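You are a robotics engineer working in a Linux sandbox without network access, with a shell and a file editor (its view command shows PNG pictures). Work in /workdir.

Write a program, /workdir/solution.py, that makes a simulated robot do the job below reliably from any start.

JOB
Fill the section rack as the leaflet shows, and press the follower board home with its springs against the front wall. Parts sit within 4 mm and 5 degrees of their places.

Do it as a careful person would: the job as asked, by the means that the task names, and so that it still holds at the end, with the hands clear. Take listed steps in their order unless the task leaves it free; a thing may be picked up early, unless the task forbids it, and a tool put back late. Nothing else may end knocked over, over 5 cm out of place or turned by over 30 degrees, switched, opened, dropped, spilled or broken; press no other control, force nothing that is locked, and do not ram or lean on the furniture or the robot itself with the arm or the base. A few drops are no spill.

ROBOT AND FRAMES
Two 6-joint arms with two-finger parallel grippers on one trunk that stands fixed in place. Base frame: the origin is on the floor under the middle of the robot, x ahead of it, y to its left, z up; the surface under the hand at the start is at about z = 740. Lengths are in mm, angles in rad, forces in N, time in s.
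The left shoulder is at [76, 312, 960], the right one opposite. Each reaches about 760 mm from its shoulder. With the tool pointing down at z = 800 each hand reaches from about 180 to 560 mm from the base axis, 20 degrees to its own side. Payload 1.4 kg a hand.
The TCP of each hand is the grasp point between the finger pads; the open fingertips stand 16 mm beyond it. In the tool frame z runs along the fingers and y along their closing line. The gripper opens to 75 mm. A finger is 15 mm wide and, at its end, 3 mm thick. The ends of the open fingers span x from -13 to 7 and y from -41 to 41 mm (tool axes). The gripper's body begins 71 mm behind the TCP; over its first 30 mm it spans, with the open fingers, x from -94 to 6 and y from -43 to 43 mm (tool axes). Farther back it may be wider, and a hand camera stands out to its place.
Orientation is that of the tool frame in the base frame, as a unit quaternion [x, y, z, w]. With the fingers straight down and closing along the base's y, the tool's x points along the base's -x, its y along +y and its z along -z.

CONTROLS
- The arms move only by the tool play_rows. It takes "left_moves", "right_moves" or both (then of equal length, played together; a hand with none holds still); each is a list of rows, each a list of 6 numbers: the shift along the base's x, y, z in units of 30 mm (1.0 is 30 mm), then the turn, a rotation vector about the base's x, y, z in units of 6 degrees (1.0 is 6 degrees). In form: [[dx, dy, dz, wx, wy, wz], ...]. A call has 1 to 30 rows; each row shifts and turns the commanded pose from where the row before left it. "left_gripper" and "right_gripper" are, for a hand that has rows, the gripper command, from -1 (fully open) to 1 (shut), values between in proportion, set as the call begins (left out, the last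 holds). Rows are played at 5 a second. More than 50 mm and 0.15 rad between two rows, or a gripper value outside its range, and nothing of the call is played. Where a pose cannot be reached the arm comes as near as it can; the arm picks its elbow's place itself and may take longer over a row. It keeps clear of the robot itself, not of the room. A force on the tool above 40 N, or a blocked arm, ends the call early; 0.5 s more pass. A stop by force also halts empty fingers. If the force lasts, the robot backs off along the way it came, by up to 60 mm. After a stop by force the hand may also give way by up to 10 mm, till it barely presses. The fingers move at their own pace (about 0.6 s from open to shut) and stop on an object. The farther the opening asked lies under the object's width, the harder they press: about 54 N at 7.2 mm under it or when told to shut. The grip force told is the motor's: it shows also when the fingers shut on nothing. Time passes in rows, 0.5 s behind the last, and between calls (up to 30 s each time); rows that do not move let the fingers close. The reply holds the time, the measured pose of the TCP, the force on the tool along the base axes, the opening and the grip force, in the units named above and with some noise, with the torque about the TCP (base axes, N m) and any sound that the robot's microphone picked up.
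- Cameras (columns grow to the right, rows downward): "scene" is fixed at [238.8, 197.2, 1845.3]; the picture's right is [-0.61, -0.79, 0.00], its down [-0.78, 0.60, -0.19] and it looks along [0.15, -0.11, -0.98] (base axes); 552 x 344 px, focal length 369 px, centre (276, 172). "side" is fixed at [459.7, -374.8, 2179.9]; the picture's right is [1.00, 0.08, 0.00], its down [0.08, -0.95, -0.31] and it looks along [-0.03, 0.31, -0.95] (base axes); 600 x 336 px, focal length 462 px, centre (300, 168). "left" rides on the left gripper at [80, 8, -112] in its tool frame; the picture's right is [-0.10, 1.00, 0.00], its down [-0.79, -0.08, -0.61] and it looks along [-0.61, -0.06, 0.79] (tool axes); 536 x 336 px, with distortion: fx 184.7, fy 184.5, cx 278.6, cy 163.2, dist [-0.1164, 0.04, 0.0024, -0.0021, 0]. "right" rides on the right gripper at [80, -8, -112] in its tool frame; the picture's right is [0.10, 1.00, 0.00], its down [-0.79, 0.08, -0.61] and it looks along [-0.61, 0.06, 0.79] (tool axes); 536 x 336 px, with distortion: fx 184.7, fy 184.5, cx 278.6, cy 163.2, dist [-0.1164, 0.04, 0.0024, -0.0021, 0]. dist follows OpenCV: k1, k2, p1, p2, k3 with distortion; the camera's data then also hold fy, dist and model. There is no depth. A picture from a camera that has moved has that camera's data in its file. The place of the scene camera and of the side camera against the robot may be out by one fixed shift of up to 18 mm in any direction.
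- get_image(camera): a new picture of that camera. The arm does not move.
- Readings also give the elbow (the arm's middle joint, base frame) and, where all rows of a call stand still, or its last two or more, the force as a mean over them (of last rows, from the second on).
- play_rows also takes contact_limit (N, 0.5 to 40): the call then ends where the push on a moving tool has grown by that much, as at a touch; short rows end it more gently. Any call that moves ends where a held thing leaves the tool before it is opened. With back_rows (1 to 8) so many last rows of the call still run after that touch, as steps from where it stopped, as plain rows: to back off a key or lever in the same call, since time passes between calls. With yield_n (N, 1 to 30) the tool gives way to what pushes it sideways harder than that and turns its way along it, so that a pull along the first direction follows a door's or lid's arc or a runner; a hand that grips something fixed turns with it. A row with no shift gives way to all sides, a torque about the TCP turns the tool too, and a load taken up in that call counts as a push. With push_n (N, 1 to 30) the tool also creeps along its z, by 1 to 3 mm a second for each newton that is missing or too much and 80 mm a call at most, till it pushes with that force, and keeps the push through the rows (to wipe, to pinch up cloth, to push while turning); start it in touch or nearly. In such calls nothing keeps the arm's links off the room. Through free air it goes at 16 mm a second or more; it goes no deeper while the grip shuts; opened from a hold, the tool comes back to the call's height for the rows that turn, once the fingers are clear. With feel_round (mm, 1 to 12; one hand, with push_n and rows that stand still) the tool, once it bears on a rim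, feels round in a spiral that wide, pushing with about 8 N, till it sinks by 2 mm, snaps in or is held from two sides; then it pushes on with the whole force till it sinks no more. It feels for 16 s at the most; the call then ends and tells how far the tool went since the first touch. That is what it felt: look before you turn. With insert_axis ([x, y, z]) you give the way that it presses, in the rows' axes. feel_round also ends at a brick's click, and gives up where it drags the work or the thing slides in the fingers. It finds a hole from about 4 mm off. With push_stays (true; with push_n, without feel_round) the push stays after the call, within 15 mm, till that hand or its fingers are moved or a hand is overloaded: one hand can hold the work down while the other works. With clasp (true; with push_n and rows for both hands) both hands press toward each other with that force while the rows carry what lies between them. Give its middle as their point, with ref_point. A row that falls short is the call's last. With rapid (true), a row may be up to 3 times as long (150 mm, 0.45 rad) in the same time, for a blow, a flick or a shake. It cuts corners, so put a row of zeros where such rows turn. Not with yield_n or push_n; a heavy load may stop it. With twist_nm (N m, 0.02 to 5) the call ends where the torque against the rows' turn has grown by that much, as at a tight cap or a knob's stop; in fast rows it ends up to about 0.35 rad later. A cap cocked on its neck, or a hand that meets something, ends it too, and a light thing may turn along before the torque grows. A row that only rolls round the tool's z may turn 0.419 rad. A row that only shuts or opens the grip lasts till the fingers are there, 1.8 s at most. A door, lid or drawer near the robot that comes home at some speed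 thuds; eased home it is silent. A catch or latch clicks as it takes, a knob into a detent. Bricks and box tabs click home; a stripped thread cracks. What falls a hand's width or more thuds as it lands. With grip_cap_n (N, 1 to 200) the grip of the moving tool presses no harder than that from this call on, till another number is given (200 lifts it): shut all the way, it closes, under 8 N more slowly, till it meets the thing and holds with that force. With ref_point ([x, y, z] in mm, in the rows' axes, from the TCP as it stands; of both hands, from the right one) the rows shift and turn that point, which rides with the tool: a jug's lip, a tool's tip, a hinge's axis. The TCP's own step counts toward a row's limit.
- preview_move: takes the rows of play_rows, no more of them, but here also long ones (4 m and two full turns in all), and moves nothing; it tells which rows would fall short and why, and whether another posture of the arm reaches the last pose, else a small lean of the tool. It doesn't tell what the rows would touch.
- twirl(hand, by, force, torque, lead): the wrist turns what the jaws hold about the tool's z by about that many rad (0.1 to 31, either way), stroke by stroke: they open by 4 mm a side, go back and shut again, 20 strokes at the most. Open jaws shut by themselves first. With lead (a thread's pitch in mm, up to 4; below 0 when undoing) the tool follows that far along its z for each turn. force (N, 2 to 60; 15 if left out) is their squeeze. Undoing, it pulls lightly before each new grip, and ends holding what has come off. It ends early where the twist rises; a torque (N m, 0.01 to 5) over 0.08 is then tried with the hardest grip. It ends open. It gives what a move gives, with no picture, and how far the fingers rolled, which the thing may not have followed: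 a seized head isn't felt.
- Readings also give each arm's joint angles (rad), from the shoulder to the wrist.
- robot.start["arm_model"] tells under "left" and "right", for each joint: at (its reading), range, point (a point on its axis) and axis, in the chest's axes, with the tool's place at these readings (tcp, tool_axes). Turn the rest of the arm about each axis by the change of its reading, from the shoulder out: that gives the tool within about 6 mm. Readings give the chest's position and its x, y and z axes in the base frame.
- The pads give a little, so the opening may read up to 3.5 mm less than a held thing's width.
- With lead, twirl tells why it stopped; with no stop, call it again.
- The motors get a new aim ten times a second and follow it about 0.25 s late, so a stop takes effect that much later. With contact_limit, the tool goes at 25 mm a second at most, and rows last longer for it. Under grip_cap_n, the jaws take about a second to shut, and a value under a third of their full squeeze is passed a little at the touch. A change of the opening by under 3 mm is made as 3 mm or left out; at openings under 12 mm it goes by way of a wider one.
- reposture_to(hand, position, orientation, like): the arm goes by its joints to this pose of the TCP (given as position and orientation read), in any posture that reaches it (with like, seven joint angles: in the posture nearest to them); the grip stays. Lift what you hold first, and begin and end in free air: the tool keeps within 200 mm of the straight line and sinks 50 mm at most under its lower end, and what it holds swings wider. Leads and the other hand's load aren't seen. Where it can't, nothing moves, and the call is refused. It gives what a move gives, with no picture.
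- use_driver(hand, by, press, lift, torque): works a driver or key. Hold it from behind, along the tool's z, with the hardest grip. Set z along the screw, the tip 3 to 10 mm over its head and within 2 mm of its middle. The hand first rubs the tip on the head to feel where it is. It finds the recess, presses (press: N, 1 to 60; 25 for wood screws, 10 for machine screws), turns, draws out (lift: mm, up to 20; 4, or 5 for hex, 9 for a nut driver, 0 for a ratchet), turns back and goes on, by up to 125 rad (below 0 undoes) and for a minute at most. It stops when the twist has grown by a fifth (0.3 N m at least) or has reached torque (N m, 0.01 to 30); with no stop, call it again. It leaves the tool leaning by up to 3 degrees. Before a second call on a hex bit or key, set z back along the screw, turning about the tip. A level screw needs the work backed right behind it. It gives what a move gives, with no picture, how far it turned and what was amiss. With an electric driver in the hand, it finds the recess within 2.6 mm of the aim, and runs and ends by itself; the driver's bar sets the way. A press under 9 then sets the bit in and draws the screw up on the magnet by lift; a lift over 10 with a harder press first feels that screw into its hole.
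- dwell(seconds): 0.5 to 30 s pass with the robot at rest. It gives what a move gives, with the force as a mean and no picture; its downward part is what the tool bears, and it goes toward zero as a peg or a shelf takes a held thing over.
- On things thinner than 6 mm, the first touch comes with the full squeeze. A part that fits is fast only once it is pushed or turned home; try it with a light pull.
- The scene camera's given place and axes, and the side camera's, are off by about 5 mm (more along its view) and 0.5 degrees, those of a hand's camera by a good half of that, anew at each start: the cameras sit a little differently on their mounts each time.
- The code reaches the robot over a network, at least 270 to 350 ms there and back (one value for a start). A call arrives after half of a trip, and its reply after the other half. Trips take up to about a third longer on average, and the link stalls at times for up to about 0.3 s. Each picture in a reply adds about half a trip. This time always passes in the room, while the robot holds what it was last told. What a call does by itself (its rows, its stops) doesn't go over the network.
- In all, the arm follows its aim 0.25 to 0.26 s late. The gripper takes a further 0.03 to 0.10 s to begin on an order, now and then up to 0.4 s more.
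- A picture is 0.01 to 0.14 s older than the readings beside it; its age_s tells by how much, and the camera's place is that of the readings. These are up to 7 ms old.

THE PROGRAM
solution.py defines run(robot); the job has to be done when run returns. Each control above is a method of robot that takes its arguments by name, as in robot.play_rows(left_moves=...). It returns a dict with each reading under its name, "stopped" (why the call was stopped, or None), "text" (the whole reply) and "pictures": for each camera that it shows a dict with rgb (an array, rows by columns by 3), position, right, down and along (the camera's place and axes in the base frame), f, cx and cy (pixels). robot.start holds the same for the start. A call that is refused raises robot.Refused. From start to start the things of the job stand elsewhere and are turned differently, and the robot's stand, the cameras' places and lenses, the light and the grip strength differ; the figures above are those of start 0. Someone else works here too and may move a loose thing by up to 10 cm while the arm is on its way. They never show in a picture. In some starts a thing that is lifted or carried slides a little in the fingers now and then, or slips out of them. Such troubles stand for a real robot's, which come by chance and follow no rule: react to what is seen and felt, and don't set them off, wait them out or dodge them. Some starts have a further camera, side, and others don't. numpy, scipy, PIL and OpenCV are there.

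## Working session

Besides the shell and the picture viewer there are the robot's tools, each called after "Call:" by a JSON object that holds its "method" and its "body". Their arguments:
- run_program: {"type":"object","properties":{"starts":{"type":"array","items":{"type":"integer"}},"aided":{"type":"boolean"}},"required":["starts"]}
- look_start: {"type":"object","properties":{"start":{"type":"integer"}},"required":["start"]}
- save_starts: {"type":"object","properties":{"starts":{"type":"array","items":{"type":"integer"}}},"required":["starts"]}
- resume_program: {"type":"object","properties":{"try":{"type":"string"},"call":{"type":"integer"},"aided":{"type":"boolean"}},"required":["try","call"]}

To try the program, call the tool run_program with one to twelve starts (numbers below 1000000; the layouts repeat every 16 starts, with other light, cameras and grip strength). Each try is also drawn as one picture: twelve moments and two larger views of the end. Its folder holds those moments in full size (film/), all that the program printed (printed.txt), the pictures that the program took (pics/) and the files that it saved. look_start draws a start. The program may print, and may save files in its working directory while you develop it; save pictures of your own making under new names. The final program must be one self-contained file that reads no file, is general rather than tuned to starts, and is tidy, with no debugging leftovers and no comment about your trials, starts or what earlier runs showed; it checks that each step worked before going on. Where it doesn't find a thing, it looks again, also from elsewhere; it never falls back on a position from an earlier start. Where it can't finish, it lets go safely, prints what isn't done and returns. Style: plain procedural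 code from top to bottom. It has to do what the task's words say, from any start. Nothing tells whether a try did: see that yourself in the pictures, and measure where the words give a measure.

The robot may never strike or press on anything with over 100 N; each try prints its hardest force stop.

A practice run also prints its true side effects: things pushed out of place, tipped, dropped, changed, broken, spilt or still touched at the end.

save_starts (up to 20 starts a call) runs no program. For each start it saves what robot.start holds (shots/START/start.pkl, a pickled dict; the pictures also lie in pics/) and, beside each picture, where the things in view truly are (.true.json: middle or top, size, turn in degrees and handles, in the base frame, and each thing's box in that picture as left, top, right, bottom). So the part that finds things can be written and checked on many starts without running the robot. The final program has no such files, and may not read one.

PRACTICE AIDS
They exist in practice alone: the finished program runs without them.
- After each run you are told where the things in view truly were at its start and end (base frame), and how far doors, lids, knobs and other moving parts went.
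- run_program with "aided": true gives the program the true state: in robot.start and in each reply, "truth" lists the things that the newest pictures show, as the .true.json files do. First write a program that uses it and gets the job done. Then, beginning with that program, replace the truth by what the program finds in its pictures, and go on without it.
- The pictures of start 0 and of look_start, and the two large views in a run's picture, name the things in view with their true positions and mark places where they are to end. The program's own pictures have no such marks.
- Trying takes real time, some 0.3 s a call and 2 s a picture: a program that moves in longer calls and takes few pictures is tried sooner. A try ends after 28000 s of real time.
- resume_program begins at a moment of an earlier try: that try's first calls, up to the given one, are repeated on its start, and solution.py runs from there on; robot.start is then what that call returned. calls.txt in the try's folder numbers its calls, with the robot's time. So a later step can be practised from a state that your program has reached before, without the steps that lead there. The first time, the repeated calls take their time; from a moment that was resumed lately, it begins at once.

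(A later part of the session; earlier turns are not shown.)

```bash
cd /workdir && cat src/30_vision.py src/35_search.py
```

```text
# ---------------------------------------------------------------- pictures

def project(view, X):
    """Pixels of points in the camera's frame, and their derivatives by those points."""
    z = np.maximum(X[:, 2], 1.0)
    x, y = X[:, 0] / z, X[:, 1] / z
    k1, k2, p1, p2, k3 = view['dist']
    r2 = np.minimum(x * x + y * y, 9.0)
    g, dg = 1 + r2 * (k1 + r2 * (k2 + r2 * k3)), 2 * (k1 + r2 * (2 * k2 + 3 * r2 * k3))
    uv = np.c_[x * g + 2 * p1 * x * y + p2 * (r2 + 2 * x * x), y * g + p1 * (r2 + 2 * y * y) + 2 * p2 * x * y]
    a, b, c = g + dg * x * x, dg * x * y, g + dg * y * y
    D = np.stack([np.c_[a, b, -a * x - b * y], np.c_[b, c, -b * x - c * y]], 1) / z[:, None, None]
    return uv * view['focal'] + view['centre'], D * view['focal'][:, None]


def camera_of(picture):
    axes = np.array([picture['right'], picture['down'], picture['along']]).T
    return pose(Rotation.from_matrix(axes).as_matrix(), picture['position'])


def smoothed(rgb):
    image = cv2.GaussianBlur(rgb.astype(np.float32), (0, 0), 0.6)
    return image * (190 / np.percentile(image, 97))


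def make_view(W, hand, picture):
    """A hand camera's picture with the arms' joints and the pixels that its own gripper leaves free."""
    joints = dict(W['joints'])
    joints[hand] = backward(hand, camera_of(picture) @ inverse(W['mount'][hand]))
    view = {'hand': hand, 'joints': joints, 'opening': dict(W['opening']), 'rgb': picture['rgb'],
            'image': smoothed(picture['rgb']), 'dist': picture['dist'], 'focal': np.array([picture['f'], picture['fy']]),
            'centre': np.array([picture['cx'], picture['cy']]) - 0.5}
    free = np.ones(view['image'].shape[:2], np.uint8)
    body = [(x, y, z) for x in (-40, 8) for y in (-46, 46) for z in (-62, -125)]
    to_camera = inverse(W['mount'][hand] @ twist(W['cal'][hand][MOUNT]))
    for points in (finger_points(-1, W['opening'][hand]), finger_points(1, W['opening'][hand]), body):
        uv = project(view, apply(to_camera, points))[0]
        cv2.fillConvexPoly(free, cv2.convexHull(np.round(uv).astype(np.int32)), 0)
    view['free'] = cv2.erode(free, np.ones((7, 7), np.uint8), borderValue=0)
    return view


def is_free(view, uv):
    rows, columns = view['free'].shape
    return view['free'][np.clip(uv[:, 1], 0, rows - 1).astype(int), np.clip(uv[:, 0], 0, columns - 1).astype(int)] > 0


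def is_hidden(points, eye, solids, beyond=1.0):
    """Which rays from the eye meet one of the solids (boxes, pose) before they reach their points."""
    hidden = np.zeros(len(points), bool)
    for boxes, M in solids:
        back = inverse(M)
        start = apply(back, [eye])
        ray = (apply(back, points) - start + 1e-9).T[:, None]
        t0, t1 = (boxes[:, 0] + 0.2 - start).T[..., None] / ray, (boxes[:, 1] - 0.2 - start).T[..., None] / ray
        enter, leave = np.minimum(t0, t1).max(0), np.maximum(t0, t1).min(0)
        hidden |= ((enter < leave) & (leave > 0) & (enter < beyond)).any(0)
    return hidden


def find_edges(view, uv, normal, style, reach):
    """Offset (px) of the likeliest picture edge along each normal, and a weight for it."""
    steps = np.arange(-np.ceil(reach.max()) - 2.5, np.ceil(reach.max()) + 2.6, 0.5)
    colour = 0
    for aside in (-1.2, 0, 1.2):
        xy = uv[:, None] + normal[:, None] * steps[:, None] + aside * (normal[:, ::-1] * [1, -1])[:, None]
        xy = xy.astype(np.float32)
        colour = colour + cv2.remap(view['image'], xy[..., 0], xy[..., 1], cv2.INTER_LINEAR,
                                    borderMode=cv2.BORDER_REPLICATE) / 3
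    change = colour[:, 6:-2] - colour[:, 2:-6]
    strength = np.linalg.norm(change, axis=2)
    strength = np.where(((style == TOP) & (reach > 3))[:, None] & (change[..., 0] > 0), 0.25 * strength, strength)
    groove = 1.5 * (colour[:, :-8, 0] + colour[:, 8:, 0] - 2 * colour[:, 4:-4, 0])
    strength = np.where((style == GROOVE)[:, None], np.maximum(groove, 0), strength)
    steps = steps[5:-5]
    before, here, after = strength[:, :-2], strength[:, 1:-1], strength[:, 2:]
    score = ((here >= before) & (here > after) & (np.abs(steps) <= reach[:, None])) * np.minimum(here, 40)
    score = score * np.exp(-(steps / reach[:, None]) ** 2)
    at = np.arange(len(uv)), score.argmax(1)
    fine = 0.25 * (before[at] - after[at]) / np.minimum(before[at] - 2 * here[at] + after[at], -1e-6)
    return steps[at[1]] + np.clip(fine, -0.25, 0.25), np.clip((here[at] - 5) / 14, 0, 1) * (score[at] > 0)


# ---------------------------------------------------------------- the estimate of arms and things
# One Kalman filter holds both arms' calibrations and the poses of all things. A held thing's pose is
# kept in its tool's frame.

ARM_AT = {'left': slice(0, 27), 'right': slice(27, 54)}


def standing(kind, mm, degrees):
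    """How unsure the pose of a thing is that stands on the table or in its stand."""
    sway = {'separator': 1.5, 'follower': 0.8}.get(kind, 0.05)
    return spread_of(mm, mm, 0.1, sway, 0.05, degrees)


def unsettle(W, things, frame, spread):
    """Allow for these things having moved together, by a twist of a frame given beside their poses."""
    A = np.zeros((len(W['cov']), 6))
    for thing in things:
        A[thing['at']] = carry(inverse(thing['pose']) @ frame) * spread
    W['cov'] = W['cov'] + A @ A.T


def put_at(W, thing, M, spread, frame=None):
    """Forget what was known of a thing's pose."""
    thing['pose'] = M
    W['cov'][thing['at'], :] = W['cov'][:, thing['at']] = 0
    unsettle(W, [thing], M if frame is None else frame, spread)


def add_thing(W, kind, M, spread):
    n = len(W['cov'])
    W['cov'] = np.pad(W['cov'], (0, 6))
    thing = {'at': slice(n, n + 6), 'kind': kind, 'hand': None, 'place': None, 'seen': (0, 0.0)}
    put_at(W, thing, M, spread)
    W['things'].append(thing)
    return thing


def forget(W, things):
    kept = [t for t in W['things'] if t not in things]
    at = np.r_[tuple(ARM_AT.values()) + tuple(t['at'] for t in kept)]
    W['things'], W['cov'] = kept, W['cov'][np.ix_(at, at)]
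    for number, thing in enumerate(kept):
        thing['at'] = slice(54 + 6 * number, 60 + 6 * number)


def rack_of(W):
    return W['things'][0]


def held_by(W, hand):
    return next((t for t in W['things'] if t['hand'] == hand), None)


def free_hands(W):
    return [hand for hand in HANDS if not held_by(W, hand)]


def placed(W):
    return [t for t in W['things'] if t['place'] is not None and not t['hand']]


def loose(W, kind=None):
    return [t for t in W['things'][1:] if t['place'] is None and not t['hand'] and kind in (None, t['kind'])]


def moved_to(W, thing, M, spread):
    """Note that a standing thing is now at about M. The rack takes its parts along."""
    things = [thing] + placed(W) * (thing['kind'] == 'rack')
    motion = twist(untwist(M @ inverse(thing['pose'])))
    for t in things:
        t['pose'] = motion @ t['pose']
    unsettle(W, things, M, spread)


def tool_of(W, hand):
    return true_tool(hand, W['cal'][hand], W['joints'][hand])


def pose_of(W, thing):
    return tool_of(W, thing['hand']) @ thing['pose'] if thing['hand'] else thing['pose']


def eye_of(W, view):
    hand = view['hand']
    cal = W['cal'][hand]
    return true_tool(hand, cal, view['joints'][hand]) @ W['mount'][hand] @ twist(cal[MOUNT])


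def tool_slopes(hand, cal, q):
    """The tool's twist in its own frame per unit of each calibration value."""
    moved = inverse(true_tool(hand, cal, q)) @ np.array([true_tool(hand, cal + d, q) for d in np.eye(len(cal)) * 1e-5])
    return np.c_[moved[:, :3, 3], moved[:, 2, 1], moved[:, 0, 2], moved[:, 1, 0]].T / 1e-5


def slopes_in(M, points, pull):
    """Change of pull . point per twist of the frame M, for points that ride in it."""
    local = pull @ M[:3, :3]
    return np.c_[local, np.cross(apply(inverse(M), points), local)]


def edge_points(W, view, things, dx):
    """The edge points of things that a view should show, with the estimate moved by dx."""
    hand = view['hand']
    if 'slopes' not in view:
        view['slopes'] = {h: tool_slopes(h, W['cal'][h], view['joints'][h]) for h in HANDS}
    cal = {h: W['cal'][h] + dx[ARM_AT[h]] for h in HANDS}
    tools = {h: true_tool(h, cal[h], view['joints'][h]) for h in HANDS}
    eye = tools[hand] @ W['mount'][hand] @ twist(cal[hand][MOUNT])
    poses = {id(t): tools.get(t['hand'], np.eye(4)) @ t['pose'] @ twist(dx[t['at']]) for t in W['things']}
    frames = [poses[id(t)] for t in things]
    shapes = [SHAPES[t['kind']] for t in things]
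    owner = np.repeat(np.arange(len(things)), [len(shape['edge']) for shape in shapes])
    points = np.concatenate([apply(M, shape['points']) for M, shape in zip(frames, shapes)])
    along = np.concatenate([shape['along'] @ M[:3, :3].T for M, shape in zip(frames, shapes)])
    style, edge = (np.concatenate([shape[key] for shape in shapes]) for key in ('style', 'edge'))
    X = apply(inverse(eye), points)
    uv, D = project(view, X)
    tangent = np.einsum('nij,nj->ni', D, along @ eye[:3, :3])
    length = np.linalg.norm(tangent, axis=1)
    keep = (X[:, 2] > 20) & (length > 0.15) & is_free(view, uv)
    solids = [(SHAPES[t['kind']]['boxes'], poses[id(t)]) for t in W['things']]
    solids += [(hand_boxes(view['opening'][h]), tools[h]) for h in HANDS if h != hand]
    keep[keep] = ~is_hidden(points[keep], eye[:3, 3], solids)
    for number, t in enumerate(things):
        if t['kind'] == 'separator':
            # of a thin board's twin edges only the outline counts, and its ends don't when it is seen edge-on
            if abs(apply(inverse(frames[number]), [eye[:3, 3]])[0, 1]) < 30:
                keep &= (owner != number) | (np.abs(along @ frames[number][:3, 0]) > 0.9)
            mine = keep & (owner == number)
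            keep[mine] = ~is_hidden(points[mine], eye[:3, 3], [(shapes[number]['boxes'], frames[number])], np.inf)
    points, owner = points[keep], owner[keep]
    normal = tangent[keep, ::-1] * [-1, 1] / length[keep, None]
    pull = np.einsum('ni,nij->nj', normal, D[keep]) @ eye[:3, :3].T
    J = np.zeros((len(points), len(dx)))
    J[:, ARM_AT[hand]] = -slopes_in(tools[hand], points, pull) @ view['slopes'][hand]
    J[:, ARM_AT[hand]][:, MOUNT] = -slopes_in(eye, points, pull)
    for number, t in enumerate(things):
        mine, carrier = owner == number, t['hand']
        if carrier:
            J[mine, ARM_AT[carrier]] += slopes_in(tools[carrier], points[mine], pull[mine]) @ view['slopes'][carrier]
        J[mine, t['at']] = slopes_in(frames[number], points[mine], pull[mine])
    return uv[keep], normal, style[keep], J, owner, edge[keep]


def fit(W, views, things, dx, reaches):
    """Move the estimate until the things' edges lie on those of the views.

    Returns the move, the new covariance, and each thing's count of points and share of matched ones."""
    prior = np.linalg.inv(W['cov'])
    for limit in reaches:
        rows = []
        for view in views:
            uv, normal, style, J, owner, edge = edge_points(W, view, things, dx)
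            if len(uv):
                doubt = np.sqrt(((J @ W['cov']) * J).sum(1))
                reach = np.clip(3 * doubt + 1, 2, limit)
                offset, weight = find_edges(view, uv, normal, style, reach)
                # points of one edge share their errors
                _, group, size = np.unique(owner * 100 + edge, return_inverse=True, return_counts=True)
                rows.append((J, offset, weight, owner, reach, 1 / (0.25 + 0.06 * size[group])))
        if not rows:
            return dx, W['cov'], [(0, 0.0)] * len(things)
        J, offset, weight, owner, reach, trust = (np.concatenate(column) for column in zip(*rows))
        step = np.zeros_like(dx)
        for _ in range(4):
            w = trust * weight / (1 + ((offset - J @ step) / (reach / 3)) ** 2)
            information = prior + J.T @ (J * w[:, None])
            step = np.linalg.solve(information, J.T @ (w * offset) - prior @ dx)
        dx = dx + step
    match = np.minimum(2 * weight, 1) * np.exp(-(offset - J @ step) ** 2)
    seen = [(int((owner == k).sum()), match[owner == k].sum() / max(1, (owner == k).sum())) for k in range(len(things))]
    return dx, np.linalg.inv(information), seen


def age_trims(W, joints):
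    """The small remainder of an arm's calibration holds only near the posture where it was seen."""
    for hand in HANDS:
        keep = np.exp(-0.03 - np.linalg.norm(joints[hand] - W['trimmed_at'][hand]) / 0.4)
        at = slice(ARM_AT[hand].start + TRIM.start, ARM_AT[hand].stop)
        W['cal'][hand][TRIM] *= keep
        W['cov'][at, :] *= keep
        W['cov'][:, at] *= keep
        W['cov'][at, at] += np.diag((1 - keep ** 2) * TRIM_SPREAD ** 2)
    W['trimmed_at'] = joints


def merit(seen):
    return sum(count * (share - 0.3) for count, share in seen)


def is_seen(thing, least=0.45):
    count, share = thing['seen']
    return count >= 15 and share > least


def update(W, views, things, tries=1):
    """Take views of one moment into the estimate. Things that don't show where expected are left out."""
    age_trims(W, views[0]['joints'])
    root = np.linalg.cholesky(W['cov'])
    starts = [root @ W['random'].normal(size=len(root)) * (k > 0) for k in range(tries)]
    dx, cov, seen = max((fit(W, views, things, start, (14, 9, 6, 4, 2.5, 2)) for start in starts),
                        key=lambda result: merit(result[2]))
    for thing, result in zip(things, seen):
        thing['seen'] = result
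    good = [t for t in things if is_seen(t)]
    if good:
        dx, cov, _ = fit(W, views, good, dx, (2.5, 2))
        W['cov'] = (cov + cov.T) / 2
        for hand in HANDS:
            W['cal'][hand] += dx[ARM_AT[hand]]
        for thing in W['things']:
            thing['pose'] = thing['pose'] @ twist(dx[thing['at']])
    return merit(seen)


def fork(W):
    """A copy of the estimate to try something on."""
    return dict(W, cal={hand: W['cal'][hand].copy() for hand in HANDS}, cov=W['cov'].copy(),
                things=[dict(thing) for thing in W['things']])


def adopt(W, trial):
    for thing, copy in zip(W['things'], trial['things']):
        thing.update(copy)
    W.update(trial, things=W['things'])


# ---------------------------------------------------------------- finding things

CELL = 2.0
AREA = np.stack(np.meshgrid(np.arange(100, 868, CELL), np.arange(-640, 640, CELL)), -1)
COUNT = {'separator': 3, 'section': 8, 'follower': 1}
APART = {'rack': (0, 0), 'section': (54, 24), 'lying section': (40, 40), 'separator': (123, 11), 'follower': (118, 15)}


def edge_map(W, views, kind):
    """Edges at the height of a thing's top, summed over views, with their doubled direction as phase.

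    A separator's top is a thin light line."""
    points = np.c_[AREA.reshape(-1, 2), np.full(AREA.size // 2, FOOT[kind] + HEIGHT[kind])]
    edges, cover = 0, 0
    for view in views:
        X = apply(inverse(eye_of(W, view)), points)
        uv = project(view, X)[0]
        sharp = np.clip((620 - np.linalg.norm(X, axis=1)) / 200, 0, 1) * (X[:, 2] > 20) * is_free(view, uv)
        uv, sharp = uv.reshape(AREA.shape).astype(np.float32), sharp.reshape(AREA.shape[:2])
        image = cv2.remap(view['image'], uv[..., 0], uv[..., 1], cv2.INTER_LINEAR)
        step = ((cv2.Sobel(image, -1, 1, 0) + 1j * cv2.Sobel(image, -1, 0, 1)) ** 2).sum(-1)
        found = step / (np.abs(step) + 90 ** 2)
        if kind == 'separator':
            red, line = image[..., 0], 0
            for way in np.exp(1j * np.arange(8) * np.pi / 8):
                sides = [cv2.warpAffine(red, np.c_[np.eye(2), [d * way.real, d * way.imag]], red.shape[::-1]) for d in (-2, 2)]
                line = line + np.maximum(red - np.maximum(*sides), 0) * way ** 2
            found = 0.5 * found + line / (np.abs(line) + 12)
        edges, cover = edges + sharp * found, cover + sharp
    return edges / (cover + 1)


def footprint(kind, M, margin):
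    """The cells of the search area that a thing covers."""
    return (np.abs((AREA - M[:2, 3]) @ M[:2, :2]) < np.add(HALF[kind], margin)).all(-1)


def candidates(W, views, kind, count, blur=0.5):
    """The (score, pose) where the top of a further standing thing best matches the views."""
    edges = gaussian_filter(edge_map(W, views, kind), blur).astype(np.complex64)
    for thing in W['things']:
        edges[footprint(thing['kind'], pose_of(W, thing), 4)] = 0
    shape = sampled(kind, CELL)
    top = (shape['style'] == TOP) & (shape['points'][:, 2] > HEIGHT[kind] - 5)
    points, along = shape['points'][top], shape['along'][top]
    weight = np.ones(len(points)) / len(points)
    if kind == 'separator':
        # a mere line must end where the board does
        beyond = np.array([(s * x, 0, 0) for s in (-1, 1) for x in np.arange(120, 160, CELL)])
        points, along = np.r_[points, beyond], np.r_[along, 0 * beyond + [1, 0, 0]]
        weight = np.r_[weight, np.full(len(beyond), -0.7 / len(beyond))]
    edges, best, yaws = fft2(edges), np.zeros(edges.shape), np.zeros(edges.shape)
    for yaw in np.arange(0, 90 if kind == 'rack' else 180, 4 if 'section' in kind else 1.5):
        cells, way = np.round(apply(turn(z=yaw), points) / CELL).astype(int), apply(turn(z=yaw), along)
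        template = np.zeros(edges.shape, np.complex64)
        np.add.at(template, (cells[:, 1], cells[:, 0]), -weight * (way[:, 0] + 1j * way[:, 1]) ** 2)
        score = ifft2(edges * np.conj(fft2(template))).real
        best, yaws = np.maximum(best, score), np.where(score > best, yaw, yaws)
    found = []
    for _ in range(count):
        at = np.unravel_index(best.argmax(), best.shape)
        found.append((best[at], shift(*AREA[at], FOOT[kind]) @ turn(z=yaws[at])))
        best[footprint(kind, found[-1][1], APART[kind])] = 0
    return found


def best_turn(W, views, kind, M, angles):
    """A thing's pose turned by that of the angles at which its edges match the views best."""
    results = []
    for angle in angles:
        trial = fork(W)
        thing = add_thing(trial, kind, M @ turn(z=angle), standing(kind, 1, 0.3) * (1 if kind == 'rack' else 3))
        results.append((merit(fit(trial, views, [thing], np.zeros(len(trial['cov'])), (8, 5, 3, 2.5, 2))[2]), angle))
    return M @ turn(z=max(results)[1])


def find_rack(W, views):
    """Find the rack with cameras that are still far off, and calibrate them on it."""
    seeds = []
    for view in views:
        for _, M in candidates(W, [view], 'rack', 2, 2.0):
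            for angle in (0, 90):
                trial = fork(W)
                rack = add_thing(trial, 'rack', M @ turn(z=angle), standing('rack', 40, 5))
                seeds.append((update(trial, [view], [rack]), view, trial))
    _, first, trial = max(seeds, key=lambda seed: seed[0])
    rack, shown = rack_of(trial), set()
    rest = [view for view in views if view is not first]
    rest.sort(key=lambda view: (view['hand'] != first['hand'], -len(edge_points(trial, view, [rack], 0 * trial['cov'][0])[0])))
    for view in rest:
        if update(trial, [view], [rack], 6 if view['hand'] in shown else 24) > 100:
            shown.add(view['hand'])
    if len(shown) < 2:
        return False
    # only the slots tell the rack's front from its back
    put_at(trial, rack, best_turn(dict(trial, things=[]), views, 'rack', rack['pose'], (0, 180)), standing('rack', 1, 0.3))
    W.update(trial)
    return True


def shown_in(W, views, things):
    """Take views one by one into the estimate, and tell which things any of them shows well."""
    shown = []
    for view in views:
        update(W, [view], things, 2)
        shown += [t for t in things if is_seen(t, 0.6) and t not in shown]
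    return shown


def find_rack_again(W, views):
    """Look for the rack at its last place and then all over the table. It may have parts in it."""
    rack = rack_of(W)
    for M in [rack['pose']] + [M for _, M in candidates(dict(W, things=[]), views, 'rack', 3, 1.5)]:
        trial = fork(W)
        M = M @ turn(z=90 * round(yaw_of(inverse(M) @ rack['pose']) / 90))
        moved_to(trial, rack_of(trial), M, standing('rack', 4, 2))
        dx, _, seen = fit(trial, views, [rack_of(trial)], np.zeros(len(W['cov'])), (10, 7, 5, 3, 2.5, 2))
        if seen[0][1] > 0.55:
            moved_to(W, rack, M @ twist(dx[rack['at']]), standing('rack', 2, 1))
            return True
    return False


def spring_sign(W, views, M):
    """How clearly the views show two dark springs on the -y face of a follower at M; below 0 on a plain face."""
    springs = apply(M, [(x, -13, z) for x in (-66, 66) for z in (55, 65, 75)])
    board = apply(M, [(x, -5.5, z) for x in (-25, 25) for z in (55, 65, 75)])
    solids = [(SHAPES[t['kind']]['boxes'], t['pose']) for t in W['things']]
    ratios = []
    for view in views:
        eye = eye_of(W, view)
        if apply(inverse(M), [eye[:3, 3]])[0, 1] < -60:
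            red, shown = [], True
            for points in (springs, board):
                X = apply(inverse(eye), points)
                uv = project(view, X)[0].astype(np.float32)
                red.append(cv2.remap(view['image'], uv[None, :, 0], uv[None, :, 1], cv2.INTER_LINEAR)[0, :, 0])
                shown = shown & (X[:, 2] > 20) & is_free(view, uv) & ~is_hidden(points, eye[:3, 3], solids)
            ratios += list((red[0] / (red[1] + 1))[shown])
    return 0.8 - np.median(ratios) if len(ratios) > 3 else 0.0


def find_parts(W, views):
    """Find anew all parts that aren't in the rack. Returns whether none is missing."""
    forget(W, loose(W))
    for kind, least in (('section', 0.42), ('follower', 0.45), ('separator', 0.3), ('lying section', 0.3)):
        part = kind.split()[-1]
        missing = COUNT[part] - sum(t['kind'] == part for t in W['things'])
        found = [M for score, M in candidates(W, views, kind, missing) if score > least] if missing else []
        if kind == 'follower':
            found = [max(M, M @ turn(z=180), key=lambda N: spring_sign(W, views, N)) for M in found]
        if kind == 'lying section':
            found = [best_turn(W, views, kind, M, (0, 90)) for M in found]
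        things = [add_thing(W, kind, M, standing(kind, 4, 2)) for M in found]
        if things and kind != 'separator':
            shown_in(W, views, things)
    return len(W['things']) > sum(COUNT.values())
```

```bash
cd /workdir && cat src/40_motion.py src/50_paths.py
```

```text
# ---------------------------------------------------------------- moving
# A joint moves only once its command leads it by a friction band. Each move adds that lead, and
# learns from where the joint came to rest.

BAND = np.radians([0.45, 0.75, 0.55, 0.8, 0.7, 0.8])
BAND_PER_LOAD = np.radians([0.8, 0.6, 0.0])
SCATTER = np.radians([0.07, 0.14, 0.17, 0.17, 0.1, 0.1])
JOINT_SETS = [[j for j in range(6) if bits >> j & 1] for bits in range(1, 64)]
TIP_MARKS = np.array([(40, 0, 10), (-40, 0, 10), (0, 0, -30)], float)


def read(W, reply):
    """Take in a reply. The coarse joint readings are sharpened by the fine reading of the tool's place."""
    W['reading'] = reply
    for hand in HANDS:
        q = np.delete(reply[hand + '_joint angles'], 2)
        places = forward(hand, q + np.eye(7, 6, -1) * 1e-4)[:, :3, 3]
        J = (places[1:] - places[0]).T / 1e-4
        W['joints'][hand] = q + J.T @ np.linalg.solve(J @ J.T + 1e4 * np.eye(3), reply[hand + '_position'] - places[0])
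        W['opening'][hand] = reply[hand + '_gripper_width']


def new_world(robot):
    W = {'robot': robot, 'joints': {}, 'opening': {}, 'things': [], 'random': np.random.default_rng(0),
         'cal': {hand: np.zeros(len(ARM_SPREAD)) for hand in HANDS}, 'cov': np.diag(np.tile(ARM_SPREAD, 2) ** 2),
         'lead': {hand: np.zeros((2, 6)) for hand in HANDS}}
    for cal in W['cal'].values():
        cal[SAG], cal[BASE] = np.radians([0.4, -0.1, 0.6]), spread_of(0, 0, 0, 0, -0.5, 0)
    read(W, robot.start)
    W['trimmed_at'] = dict(W['joints'])
    W['command'] = {hand: forward(hand, W['joints'][hand]) for hand in HANDS}
    W['mount'] = {hand: inverse(W['command'][hand]) @ camera_of(robot.start['pictures'][hand]) for hand in HANDS}
    return W


def lead_for(W, hand, q, way):
    """What to add to the command of joints that go up (1), down (-1) or are to rest (0)."""
    band = BAND.copy()
    band[1:4] += BAND_PER_LOAD * np.abs(loads(q))
    down, up = W['lead'][hand]
    return way * band + np.where(way > 0, up, np.where(way < 0, down, (up + down) / 2))


def play(W, hand, commands):
    """Send joint commands as rows."""
    rows, last = [], W['command'][hand]
    for M in forward(hand, np.clip(commands, Q_LOW + 0.004, Q_HIGH - 0.004)):
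        for step in between(last, M, 29.0 if np.linalg.norm(M[:3, 3] - last[:3, 3]) < 49 else 25.0):
            # the robot takes rows to 0.1 mm and 0.0001 rad
            moved = np.round(step[:3, 3] - last[:3, 3], 1)
            turned = np.round(untwist(step @ inverse(last))[3:], 4)
            rows.append(np.r_[moved / 30, np.degrees(turned) / 6].tolist())
            last = pose(twist(np.r_[0, 0, 0, turned])[:3, :3] @ last[:3, :3], last[:3, 3] + moved)
    for first in range(0, len(rows), 30):
        reply = W['robot'].play_rows(**{hand + '_moves': rows[first:first + 30]})
        read(W, reply)
        W['command'][hand] = forward(hand, W['joints'][hand])
        need(not reply['stopped'] and 'out of reach' not in reply['text'], f"the {hand} arm stopped short: {reply['stopped']}")
    W['command'][hand] = last


def follow(W, hand, path, learn=False):
    """Lead the joints along a path of motor angles, one row each."""
    held, way, commands = W['joints'][hand], np.zeros(6), []
    for q in path:
        moving = np.abs(q - held) > 0.0006
        way, held = np.where(moving, np.sign(q - held), way), np.where(moving, q, held)
        commands.append(q + lead_for(W, hand, q, way))
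    goal = path[-1]
    play(W, hand, np.array(commands + [commands[-1]] * 3 + [goal + lead_for(W, hand, goal, np.zeros(6))]))
    if learn:
        W['lead'][hand] += 0.6 * np.clip(goal - W['joints'][hand], -0.01, 0.01) * [way < 0, way > 0]


def go_through(W, hand, tools, step=15.0, learn=False):
    """Take the tool in straight lines through poses."""
    tools = [tool_of(W, hand)] + tools
    path = joints_for(hand, W['cal'][hand], np.concatenate([between(A, B, step) for A, B in zip(tools, tools[1:])]))
    need(slack(path).min() > -0.02, f'a pose is out of the {hand} arm\'s reach')
    follow(W, hand, path, learn)


def misses(M, goal, marks):
    """The ways (mm) that marks on the tool have to go from M to the goal; height counts half."""
    return (apply(goal, marks) - apply(M, marks)) * [1, 1, 0.5]


def error_to(W, hand, goal, marks=TIP_MARKS):
    return np.linalg.norm(misses(tool_of(W, hand), goal, marks), axis=1).max()


def nudge(W, hand, goal, marks):
    """Motor angles that bring the marks near the goal by moving few joints."""
    q, here = W['joints'][hand], tool_of(W, hand)
    miss = misses(here, goal, marks).ravel()
    J = misses(here, true_tool(hand, W['cal'][hand], q + np.eye(6) * 1e-4), marks).reshape(6, -1).T / 1e-4
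    nudges = [(np.inf, q)]
    for joints in JOINT_SETS:
        dq = np.zeros(6)
        dq[joints] = np.linalg.solve(J[:, joints].T @ J[:, joints] + 400 * np.eye(len(joints)), J[:, joints].T @ miss)
        if slack(q + dq) > 0:
            nudges.append((((miss - J @ dq) ** 2).sum() + 0.3 * ((J * SCATTER)[:, joints] ** 2).sum(), q + dq))
    return min(nudges, key=lambda result: result[0])[1]


def settle(W, hand, goal, within, marks=TIP_MARKS):
    """Bring marks on the tool to where they are at the goal, in free air."""
    for _ in range(10):
        error = error_to(W, hand, goal, marks)
        if error < within:
            return
        if error > 6:
            go_through(W, hand, [goal], learn=True)
        else:
            follow(W, hand, [nudge(W, hand, goal, marks)], learn=True)
    need(error_to(W, hand, goal, marks) < 5, f'the {hand} hand does not come to its goal')


def set_grip(W, hand, opening):
    read(W, W['robot'].play_rows(**{hand + '_moves': [[0] * 6] * 5, hand + '_gripper': max(-1.0, 1 - opening / 37.5)}))


def snap(W, hand):
    return make_view(W, hand, W['robot'].get_image(camera=hand)['pictures'][hand])


# ---------------------------------------------------------------- ways through the air

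CEILING = TABLE + RACK_HEIGHT
MARGIN = np.radians(2.5)


def carried_points(W, hand):
    thing = held_by(W, hand)
    load = [apply(thing['pose'], thing_points(thing['kind']))] if thing else []
    return np.concatenate([hand_points(W['opening'][hand])] + load)


def joint_steps(a, b, step=0.07):
    n = int(np.abs((b - a) * [1, 1, 0.8, 0.6, 0.6, 0.5]).max() / step) + 1
    return a + (b - a) * np.arange(1, n + 1)[:, None] / n


def raised(W, hand, q, points, height):
    """The same arm with its shoulder raised until all points are above a height."""
    q = q.copy()
    for _ in range(8):
        short = height - apply(true_tool(hand, W['cal'][hand], q), points)[..., 2].min(-1)
        q[..., 1] -= np.maximum(short, 0) / 500
    return q


def way_up(W, hand, start, height):
    """Motor angles that lift the hand's or its load's lowest point straight up, leaning outward where the wrist needs it."""
    points, M = carried_points(W, hand), start
    low = apply(M, points)
    low = low[low[:, 2] < low[:, 2].min() + 8].mean(0)
    out = np.r_[low[:2] - shoulder(hand)[:2], 0]
    axis = np.cross(out / np.linalg.norm(out), [0, 0, 1])
    path, lean = [joints_for(hand, W['cal'][hand], start)], 0.0
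    while apply(M, points)[:, 2].min() < height:
        for lean in np.arange(lean, 40):
            M = shift(*low + [0, 0, 12 * len(path)]) @ turn(*axis * lean) @ shift(*-low) @ start
            q = joints_for(hand, W['cal'][hand], M)
            if slack(q) > min(MARGIN, slack(path[0])):
                break
        else:
            break
        path.append(q)
    return path


def is_in_reach(W, hand, M):
    q = joints_for(hand, W['cal'][hand], M)
    return slack(q) > 0 and body_room(hand, q) > -5


def travel(W, hand, M, floor=TABLE):
    """Take the hand, with what it holds, over everything on the table and down to M, but not below a floor."""
    need(is_in_reach(W, hand, M), f'a pose is out of the {hand} arm\'s reach')
    points = carried_points(W, hand)
    goal = raised(W, hand, joints_for(hand, W['cal'][hand], M), points, floor)
    path = way_up(W, hand, tool_of(W, hand), CEILING + 12)[1:]
    start = path[-1] if path else W['joints'][hand]
    over = raised(W, hand, np.r_[[start], joint_steps(start, goal)], points, CEILING + 32)
    path += list(joint_steps(start, over[0], 0.04)) + list(over) + [over[-1]] + list(joint_steps(over[-1], goal, 0.025))
    follow(W, hand, np.array(path))


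def aim(W, hand, eye, target):
    """The tool's pose that has its camera at the eye and the target in the free part of the picture."""
    d = np.subtract(target, eye)
    M = turn(z=np.degrees(np.arctan2(d[1], d[0]))) @ turn(y=20 - np.degrees(np.arctan2(np.hypot(d[0], d[1]), -d[2]))) @ DOWN
    return shift(*(eye - apply(M, [W['mount'][hand][:3, 3]])[0])) @ M


def park(W, hand):
    s = SIDE[hand]
    travel(W, hand, aim(W, hand, (220, 380 * s, 1100), (420, 400 * s, 800)), CEILING + 32)


def watch(W, hand, busy):
    """Take the idle hand to where its camera shows the rack from the side, clear of the other hand's poses."""
    middle = apply(rack_of(W)['pose'], [(0, 0, 130)])[0]
    room = cKDTree(apply(np.array(busy), carried_points(W, other(hand))).reshape(-1, 3))
    for aside in (220, 260, 300, 350, 400, 460) * (hand in free_hands(W)):
        goal = aim(W, hand, (max(middle[0] - 200, 190), middle[1] + aside * SIDE[hand], 1060), middle)
        if is_in_reach(W, hand, goal) and room.query(apply(goal, hand_points(75)))[0].min() > 90:
            if error_to(W, hand, goal) > 20:
                travel(W, hand, goal)
                set_grip(W, hand, 75)
            return
    park(W, hand)
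```

```bash
cd /workdir && cat src/60_plan.py src/65_handle.py
```

```text
# ---------------------------------------------------------------- places and grasps

SEAT = {'section': RACK_FLOOR, 'separator': 16.0, 'follower': RACK_FLOOR}
SEPARATOR_TOP = SEAT['separator'] + HEIGHT['separator']
ROWS = (SLOTS[0] + 25.7, SLOTS[1] + 25.7, SLOTS[2] + 25.7, SLOTS[2] - 25.4)
COLUMNS = (-54.3, 54.3)
# The leaflet's order; the places of one step may be filled in any order.
STEPS = ([('separator', [shift(0, y, SEAT['separator'])]) for y in SLOTS]
         + [('section', [shift(x, y, SEAT['section']) for x in COLUMNS]) for y in ROWS]
         + [('follower', [shift(0, -97.5, SEAT['follower'])])])
TIP = {'section': 4.0, 'separator': 4.0, 'follower': 2.5}


def pinch(x, y, z, heading, lean, tilt=0, depth=0):
    """The tool in a thing's frame, with its fingertips so deep past a point. It leans about its closing line."""
    return shift(x, y, z) @ turn(z=heading) @ turn(x=tilt) @ turn(y=lean) @ DOWN @ shift(z=depth - 16)


def grasp_set(width, grasps):
    poses, costs = zip(*grasps)
    return {'width': width, 'poses': np.array(poses), 'costs': np.array(costs, float)}


def top_grasps(kind, width, depth, aside, tilts, span):
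    """Grasps across a part's top edge that keep the fingers within a span of its middle."""
    grasps = []
    for heading, lean, tilt, along in product((0, 180), range(-35, 36, 5), tilts, (0, -0.5, 0.5, -1, 1)):
        M = pinch(along * aside, 0, HEIGHT[kind] - 1.5, heading, lean, tilt, depth + width / 2 * abs(np.sin(np.radians(tilt))))
        points = apply(M, hand_points(width))
        if np.abs(points[points[:, 2] < HEIGHT[kind], 0]).max() < span:
            grasps.append((M, (lean / 25) ** 2 + (tilt / 9) ** 2 + 0.7 * along ** 2))
    return grasp_set(width, grasps)


def wall_grasps():
    """Grasps on a side wall of a section, slanting down into either face, with the inner finger clear of rails and comb."""
    grasps, lying = [], shift(z=TABLE)
    for x, s, lean in product((-52.5, 52.5), (1, -1), range(36, 73, 6)):
        M = pinch(x, -13, 52, 90 * s, -lean * s)
        if clearance(apply(lying @ LIES[0] @ M, hand_points(21)), [('lying section', lying)]) > 3:
            grasps += [(turn(z=face) @ M, 3 + ((lean - 50) / 20) ** 2) for face in (0, 180)]
    return grasp_set(3.0, grasps)


# The two frames of a lying section in which either rail is its top.
LIES = [turn(z=angle) @ shift(0, -54, 24) @ turn(x=-90) for angle in (0, 180)]
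TOPS = {'section': top_grasps('section', 2 * NOTCH, 8, 15, (0, -5, 5, -10, 10, -18, 18), 36),
        'separator': top_grasps('separator', 2.0, 20, 50, (0,), 110),
        'follower': top_grasps('follower', 10.0, 12, 25, (0,), 55)}
WALLS = wall_grasps()
RIMS = grasp_set(11.5, [(turn(z=side) @ pinch(0, -out, RACK_HEIGHT, heading, lean, 0, 18), (lean / 20) ** 2)
                        for (side, out), heading, lean in product(((0, 119.5), (90, 115), (180, 119.5), (270, 115)), (0, 180), (0, -15, 15))])


def posed(kind, place, x, y, height, tip_x=0.0, tip_y=0.0):
    """A pose beside a place in the rack, tipped about the rack's axes, with its lowest corner at a height."""
    M = turn(x=tip_x) @ turn(y=tip_y)
    low = apply(M, foot_points(kind))[:, 2].min()
    return shift(place[0, 3] + x, place[1, 3] + y, height - low) @ M @ pose(place[:3, :3])


def low_end(rack, hand, place):
    """The sign of the rack's x at the end that goes in first: the one at a side wall, or else the nearer one."""
    return np.sign(place[0, 3] or apply(inverse(rack), [shoulder(hand)])[0, 0])


def arrival(rack, hand, kind, place):
    return posed(kind, place, 0, 0, RACK_HEIGHT + 14, 0, TIP[kind] * low_end(rack, hand, place))


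def open_places(W, places):
    return [M for M in places if not any(np.allclose(M[:3, 3], t['place'][:3, 3]) for t in placed(W))]


# ---------------------------------------------------------------- choosing what to do
# A way is a thing, a hand, a grasp and a goal, with a cost that grows as the arm loses its sureness.

def strain(W, hand, tools, bent):
    """The cost of being near a joint's end or the body, or of an elbow bent by less than so many degrees, at the worst pose."""
    q = joints_for(hand, W['cal'][hand], np.array(tools))
    spare, elbow, room = np.degrees(slack(q).min(0)), np.degrees(q[..., 2].min(0)), body_room(hand, q).min(0)
    cost = 0.6 * np.maximum(0, 9 - spare) + (np.maximum(0, bent - elbow) / 8) ** 2 + 0.2 * np.maximum(0, 20 - room)
    return np.where((spare > 2.5) & (room > 2), cost, np.inf)


def picking(W, hand, tools):
    return strain(W, hand, [tools, tools @ shift(z=-40), shift(z=25) @ tools], 48)


def placing(W, rack, hand, kind, place, grasps):
    poses = [place, arrival(rack, hand, kind, place), posed(kind, place, 0, 0, SEPARATOR_TOP)]
    poses += [posed(kind, place, 0, 0, SEPARATOR_TOP, 7)] * (kind == 'section')
    return strain(W, hand, [rack @ M @ grasps for M in poses], 62)


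def spins(kind, places):
    return [place @ turn(z=angle) for place in places for angle in ((0,) if kind == 'follower' else (0, 180))]


def solids_but(W, thing):
    return [(t['kind'], t['pose']) for t in W['things'] if t is not thing and not t['hand']]


def best_of(costs, count):
    return [k for k in np.argsort(costs)[:count] if np.isfinite(costs[k])]


def has_room(W, way, M):
    """Whether the open hand can come down to its grasp on the thing at M, and leave it again."""
    at = M @ way['grasp']
    tools = np.array([at, at @ shift(z=-20), at @ shift(z=-40), shift(z=30) @ at @ shift(z=-40)])
    return clearance(apply(tools, hand_points(way['width'] + way['spare'])), solids_but(W, way['thing'])).min() > way['spare'] / 3 - 4


def ways_with(thing, hand, grasps, costs, count, spare=18, **more):
    """The cheapest ways to take a thing with one of a set of grasps, with the fingers opened so much wider than it."""
    return [dict(more, cost=costs[k], thing=thing, hand=hand, grasp=grasps['poses'][k], width=grasps['width'], spare=spare)
            for k in best_of(costs, count)]


def cheapest(ways):
    return sorted(ways, key=lambda way: way['cost'])


def picks(W, thing):
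    """Ways to take a loose part that have room."""
    ways = []
    for hand, grasps in product(free_hands(W), [TOPS[thing['kind']]] * int(thing['pose'][2, 2] > 0.9) + [WALLS] * (thing['kind'] == 'section')):
        costs = grasps['costs'] + picking(W, hand, thing['pose'] @ grasps['poses'])
        roomy = ways_with(thing, hand, grasps, costs, 24) + ways_with(thing, hand, grasps, costs + 3, 24, 10)
        ways += list(islice((way for way in roomy if has_room(W, way, thing['pose'])), 8))
    return ways


def release_height(W, thing, place, grasp, opening):
    """The lowest height in the rack at which the fingers have room to let go of a part, or None."""
    heights = np.arange(place[2, 3], 30)
    tools = np.array([rack_of(W)['pose'] @ posed(thing['kind'], place, 0, 0, height) @ grasp for height in heights])
    fits = clearance(apply(tools, hand_points(opening)), solids_but(W, thing)) > 1
    return heights[fits.argmax()] if fits.any() else None


def ways_in(W, rack, things, places, count):
    """The cheapest ways to bring one of the things to one of the places."""
    kind, ways = things[0]['kind'], []
    grasps = TOPS[kind]
    for hand in HANDS:
        taking = [grasps['costs'] + picking(W, hand, thing['pose'] @ grasps['poses']) for thing in things]
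        for place in spins(kind, places):
            put = placing(W, rack, hand, kind, place, grasps['poses'])
            for thing, pick in zip(things, taking):
                ways += ways_with(thing, hand, grasps, pick + put, count, goal=place)
    return cheapest(ways)


def best_way_in(W, things, places):
    for way in ways_in(W, rack_of(W)['pose'], things, places, 12):
        if (has_room(W, way, way['thing']['pose'])
                and release_height(W, way['thing'], way['goal'], way['grasp'], way['width'] + 4) is not None):
            return way
    return None


def easiest_hold(W, rack, kind, places, hands=HANDS):
    """The (cost, hand, grasp) that suits one of the places best, wherever the part may come from."""
    grasps = TOPS[kind]
    holds = [(grasps['costs'] + placing(W, rack, hand, kind, place, grasps['poses']), hand) for hand in hands for place in places]
    costs, hand = min(holds, key=lambda hold: hold[0].min())
    return costs.min(), hand, grasps['poses'][costs.argmin()]


def free_spots(W, thing, keep_out):
    """Poses on the known part of the table where a thing stands well clear of everything else."""
    low, high = W['table']
    spots = np.array([shift(*p) for p in grid(low[0], high[0], low[1], high[1], TABLE, TABLE)])
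    spots = (spots[:, None] @ about(2, np.radians(yaw_of(thing['pose']) + np.arange(0, 360, 15)))).reshape(-1, 4, 4)
    feet = apply(spots, foot_points(thing['kind']))
    borne = apply(spots, foot_points(thing['kind']) * [0.6, 1, 1])[..., :2]
    free = ((borne > low) & (borne < high)).all((1, 2))
    for kind, M in solids_but(W, thing) + W['stands'] + keep_out:
        free[free] = gap(feet[free], kind, M) > 18
    return spots[free]


def best_move(W, things, keep_out, next_hold=None):
    """The cheapest way to stand one of the things on a free spot, from which a hand can take it with a next grasp."""
    ways = []
    for thing in things:
        spots = free_spots(W, thing, keep_out)
        toll = np.linalg.norm(spots[:, :3, 3] - thing['pose'][:3, 3], axis=1) / 150 + (1 - spots[:, :3, 0] @ thing['pose'][:3, 0])
        if next_hold:
            toll = toll + 2 * picking(W, next_hold[0], spots @ next_hold[1])
        spots, toll = spots[best_of(toll, 1500)], toll[best_of(toll, 1500)]
        for way in picks(W, thing):
            costs = way['cost'] + toll + picking(W, way['hand'], spots @ way['grasp'])
            ways += [dict(way, cost=costs[n], goal=spots[n]) for n in best_of(costs, 40)]
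    return next((way for way in cheapest(ways) if has_room(W, dict(way, spare=18), way['goal'])), None)


def best_righting(W):
    """The cheapest way to stand a lying section up on a free spot."""
    ways = []
    for thing, lie in product(loose(W, 'lying section'), LIES):
        trial = fork(W)
        section = trial['things'][W['things'].index(thing)]
        section.update(kind='section', pose=thing['pose'] @ lie)
        way = best_move(trial, [section], [])
        ways += [dict(way, thing=thing, lie=lie)] if way else []
    return min(ways, key=lambda way: way['cost'], default=None)


def best_regrasp(W, thing):
    """The cheapest way to take a part that is in the rack by its top again."""
    grasps, ways = TOPS[thing['kind']], []
    for hand in HANDS:
        costs = grasps['costs'] + sum(picking(W, hand, M @ grasps['poses']) for M in (thing['pose'], rack_of(W)['pose'] @ thing['place']))
        ways += ways_with(thing, hand, grasps, costs, 20, 10) + ways_with(thing, hand, grasps, costs + 10, 20, 6)
    return next((way for way in cheapest(ways) if has_room(W, way, thing['pose'])), None)


def in_the_way(W, goal):
    """The ground that the rack sweeps on its way to a goal, and the loose things that it would hit or shut in."""
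    swept, trial, blockers = [('rack', M) for M in between(rack_of(W)['pose'], goal, 20)], fork(W), []
    rack_of(trial)['pose'] = goal
    for thing, copy in zip(loose(W), loose(trial)):
        gaps = [gap(apply(thing['pose'], foot_points(thing['kind'])), *solid) for solid in swept]
        if min(gaps) < 7 or (gaps[-1] < 40 and not any(way['cost'] < 8 for way in picks(trial, copy)) and picks(W, thing)):
            blockers.append(thing)
    return swept, blockers


def rack_cost(W, rack):
    """What it costs to fill the open places with the rack at a pose."""
    costs = []
    for kind, places in STEPS:
        things = loose(W, kind)
        for place in open_places(W, places) if things else []:
            left, right = (min(easiest_hold(W, rack, kind, [place], [hand])[0], 20) for hand in HANDS)
            if kind == 'section':
                costs.append(0.9 * min(left, right) + 0.1 * max(left, right))
            else:
                ways = ways_in(W, rack, things, [place], 1)
                costs.append(ways[0]['cost'] if ways else min(left, right) + (5 if kind == 'follower' else 30))
    return max(costs, default=0) + 0.1 * sum(costs)


def best_rack_move(W):
    """The way to drag the rack that pays best, or None if it may stay. Sections may be in that way."""
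    rack, grasps = rack_of(W), RIMS
    best, least = None, rack_cost(W, rack['pose']) - 1
    for dx, dy in product(range(0, -161, -20), range(-60, 61, 20)):
        goal = shift(dx, dy) @ rack['pose']
        cost = np.hypot(dx, dy) / 35
        if cost < least and apply(goal, foot_points('rack'))[:, 0].min() > max(W['table'][0][0] - 30, 215):
            cost += rack_cost(W, goal)
            blockers = in_the_way(W, goal)[1] if cost < least else []
            cost += sum(1.5 if t['kind'] == 'section' else np.inf for t in blockers)
            if cost < least:
                best, least = goal, cost
    ways = []
    for hand in free_hands(W) if best is not None else []:
        costs = grasps['costs'] + sum(picking(W, hand, M @ grasps['poses']) for M in (rack['pose'], best))
        # a pull from the front keeps the rack straight
        costs += (rack['pose'] @ grasps['poses'])[:, 0, 3] / 50
        ways += ways_with(rack, hand, grasps, costs, 10, goal=best)
    return next((way for way in cheapest(ways) if has_room(W, way, rack['pose'])), None)


# ---------------------------------------------------------------- looking and holding

PINCH = shift(z=8)


def refit(W, views, wanted, wide):
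    """The merit and the estimate that views give if the wanted things have moved a little, or widely."""
    trial = fork(W)
    rack, things = rack_of(trial), []
    moved_to(trial, rack, rack['pose'], (4 if wide else 1) * spread_of(1, 1, 0, 0, 0, 0.3))
    for thing, copy in zip(W['things'], trial['things']):
        if thing in wanted and thing['hand']:
            unsettle(trial, [copy], PINCH, spread_of(7, 0.3, 4, 1, 7, 0.8) if wide else spread_of(0.5, 0.1, 0.5, 0.3, 1.5 * len(views), 0.3))
        elif thing in wanted and copy is not rack and not (thing['kind'] == 'separator' and thing in placed(W)):
            unsettle(trial, [copy], copy['pose'], (4 if wide else 1) * spread_of(2.5, 2.5, 0, 0, 0, 1.5))
        # separators in their stand are too easily taken for one another
        if thing in wanted or thing['kind'] != 'separator' or thing not in loose(W):
            things.append(copy)
    return update(trial, views, things, 14 if wide else len(views)), trial


def look(W, hands, *wanted, thorough=False):
    """Take pictures into the estimate; they must show the wanted things."""
    views = [snap(W, hand) for hand in hands]
    score, best = refit(W, views, wanted, False)
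    if thorough or not all(is_seen(copy, 0.62) for thing, copy in zip(W['things'], best['things']) if thing in wanted):
        wide_score, wide = refit(W, views, wanted, True)
        best = wide if wide_score > score + 3 else best
    adopt(W, best)
    for thing in wanted:
        need(is_seen(thing, 0.58 if thing['kind'] == 'rack' else 0.47), f"the {thing['kind']} is not where it should be")


def is_gripping(W, hand, width):
    return max(0.45, width - 6) < W['opening'][hand] < width + 2.5


def grab(W, way):
    """Find the thing from close by and shut the fingers on it."""
    hand, thing, grasp = way['hand'], way['thing'], way['grasp']
    travel(W, hand, thing['pose'] @ grasp @ shift(z=-40), CEILING - 30 * (grasp[2, 2] > -0.7))
    set_grip(W, hand, way['width'] + way['spare'])
    look(W, [hand], thing)
    settle(W, hand, thing['pose'] @ grasp @ shift(z=-25), 3)
    settle(W, hand, thing['pose'] @ grasp, 1.3)
    set_grip(W, hand, 0)
    need(is_gripping(W, hand, way['width']), f"the fingers have missed the {thing['kind']}")


def lift(W, way):
    """Lift the grabbed thing a little and see how it lies in the hand."""
    hand, thing = way['hand'], way['thing']
    # the fingers centre a thing and turn it square to them, but a section can rock on its thin rail
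    rail = way['width'] == 2 * NOTCH
    off = untwist(inverse(tool_of(W, hand)) @ thing['pose'] @ way['grasp'] @ PINCH) - untwist(PINCH)
    thing.update(hand=hand, width=way['width'], home=way['goal'] if 'lie' in way else thing['pose'])
    put_at(W, thing, PINCH @ twist(off * [1, 0, 1, rail, 1, 0]) @ inverse(way['grasp'] @ PINCH),
           spread_of(1.5, 0.5, 1.5, 2 if rail else 0.5, 1.5, 0.5), PINCH)
    go_through(W, hand, [shift(z=25) @ tool_of(W, hand)])
    need(is_gripping(W, hand, way['width']), f"the {thing['kind']} has slipped out")
    look(W, [hand], thing)


def let_go(W, hand, opening, M, spread):
    """Open the fingers and note that the held thing stands at about M."""
    thing = held_by(W, hand)
    follow(W, hand, [W['joints'][hand]])
    set_grip(W, hand, opening)
    thing['hand'] = None
    put_at(W, thing, M, spread)


def back_off(W, hand):
    go_through(W, hand, [tool_of(W, hand) @ shift(z=-40)])


def marks_of(thing):
    """Marks on the tool by which a held thing is steered: the ends of its foot and a point above."""
    x = HALF[thing['kind']][0]
    return apply(thing['pose'], [(x, 0, 0), (-x, 0, 0), (0, 0, 40)])


def way_down(W, thing, spot):
    return way_up(W, thing['hand'], shift(z=12) @ spot @ inverse(thing['pose']), CEILING + 12)[::-1]


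def set_down(W, thing, spot):
    """Stand the held thing on a spot of the table."""
    hand = thing['hand']
    travel(W, hand, true_tool(hand, W['cal'][hand], way_down(W, thing, spot)[0]))
    look(W, [hand], thing, thorough=True)
    follow(W, hand, way_down(W, thing, spot), learn=True)
    look(W, [hand], thing)
    settle(W, hand, shift(z=8) @ spot @ inverse(thing['pose']), 1.5, marks_of(thing))
    follow(W, hand, [nodded(W, hand, W['joints'][hand], mm) for mm in (3, 6, 9, 12, 14)])
    let_go(W, hand, thing['width'] + 16, upright(pose_of(W, thing), spot[2, 3]), standing(thing['kind'], 2, 1))
    back_off(W, hand)
    look(W, [hand], thing)


def make_room(W, way, goal):
    """Take the idle hand out of the way that the other will go, to a thing and on to its goal."""
    at, to = way['thing']['pose'] @ way['grasp'], goal @ way['grasp']
    ends = [tool_of(W, way['hand']), shift(z=40) @ at, at, shift(z=140) @ at, shift(z=40) @ to, to]
    watch(W, other(way['hand']), ends[:1] + [M for A, B in zip(ends, ends[1:]) for M in between(A, B, 40)])


def drag(W, way):
    """Slide the rack over the table to its goal."""
    hand, rack = way['hand'], way['thing']
    make_room(W, way, way['goal'])
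    grab(W, way)
    hold = inverse(rack['pose']) @ tool_of(W, hand)
    go_through(W, hand, [shift(z=2) @ M @ hold for M in (rack['pose'], way['goal'])] + [way['goal'] @ hold], 6)
    follow(W, hand, [W['joints'][hand]])
    set_grip(W, hand, way['width'] + 18)
    moved_to(W, rack, upright(tool_of(W, hand) @ inverse(hold), TABLE), standing('rack', 3, 2))
    back_off(W, hand)
    look(W, [hand], rack)


def move(W, way):
    """Stand a part on another spot of the table; a lying section is turned upright on the way."""
    thing, lie = way['thing'], way.get('lie', np.eye(4))
    as_found = dict(way, grasp=lie @ way['grasp'])
    make_room(W, as_found, shift(z=140) @ way['goal'] @ inverse(lie))
    grab(W, as_found)
    thing.update(kind=thing['kind'].split()[-1], pose=thing['pose'] @ lie)
    lift(W, way)
    set_down(W, thing, way['goal'])


def nodded(W, hand, q, mm):
    """Motor angles with the shoulder alone lowered so that the tool sinks by so much."""
    reach = np.linalg.norm((forward(hand, q)[:3, 3] - shoulder(hand))[:2]) - 20
    return q + [0, mm / reach, 0, 0, 0, 0]
```

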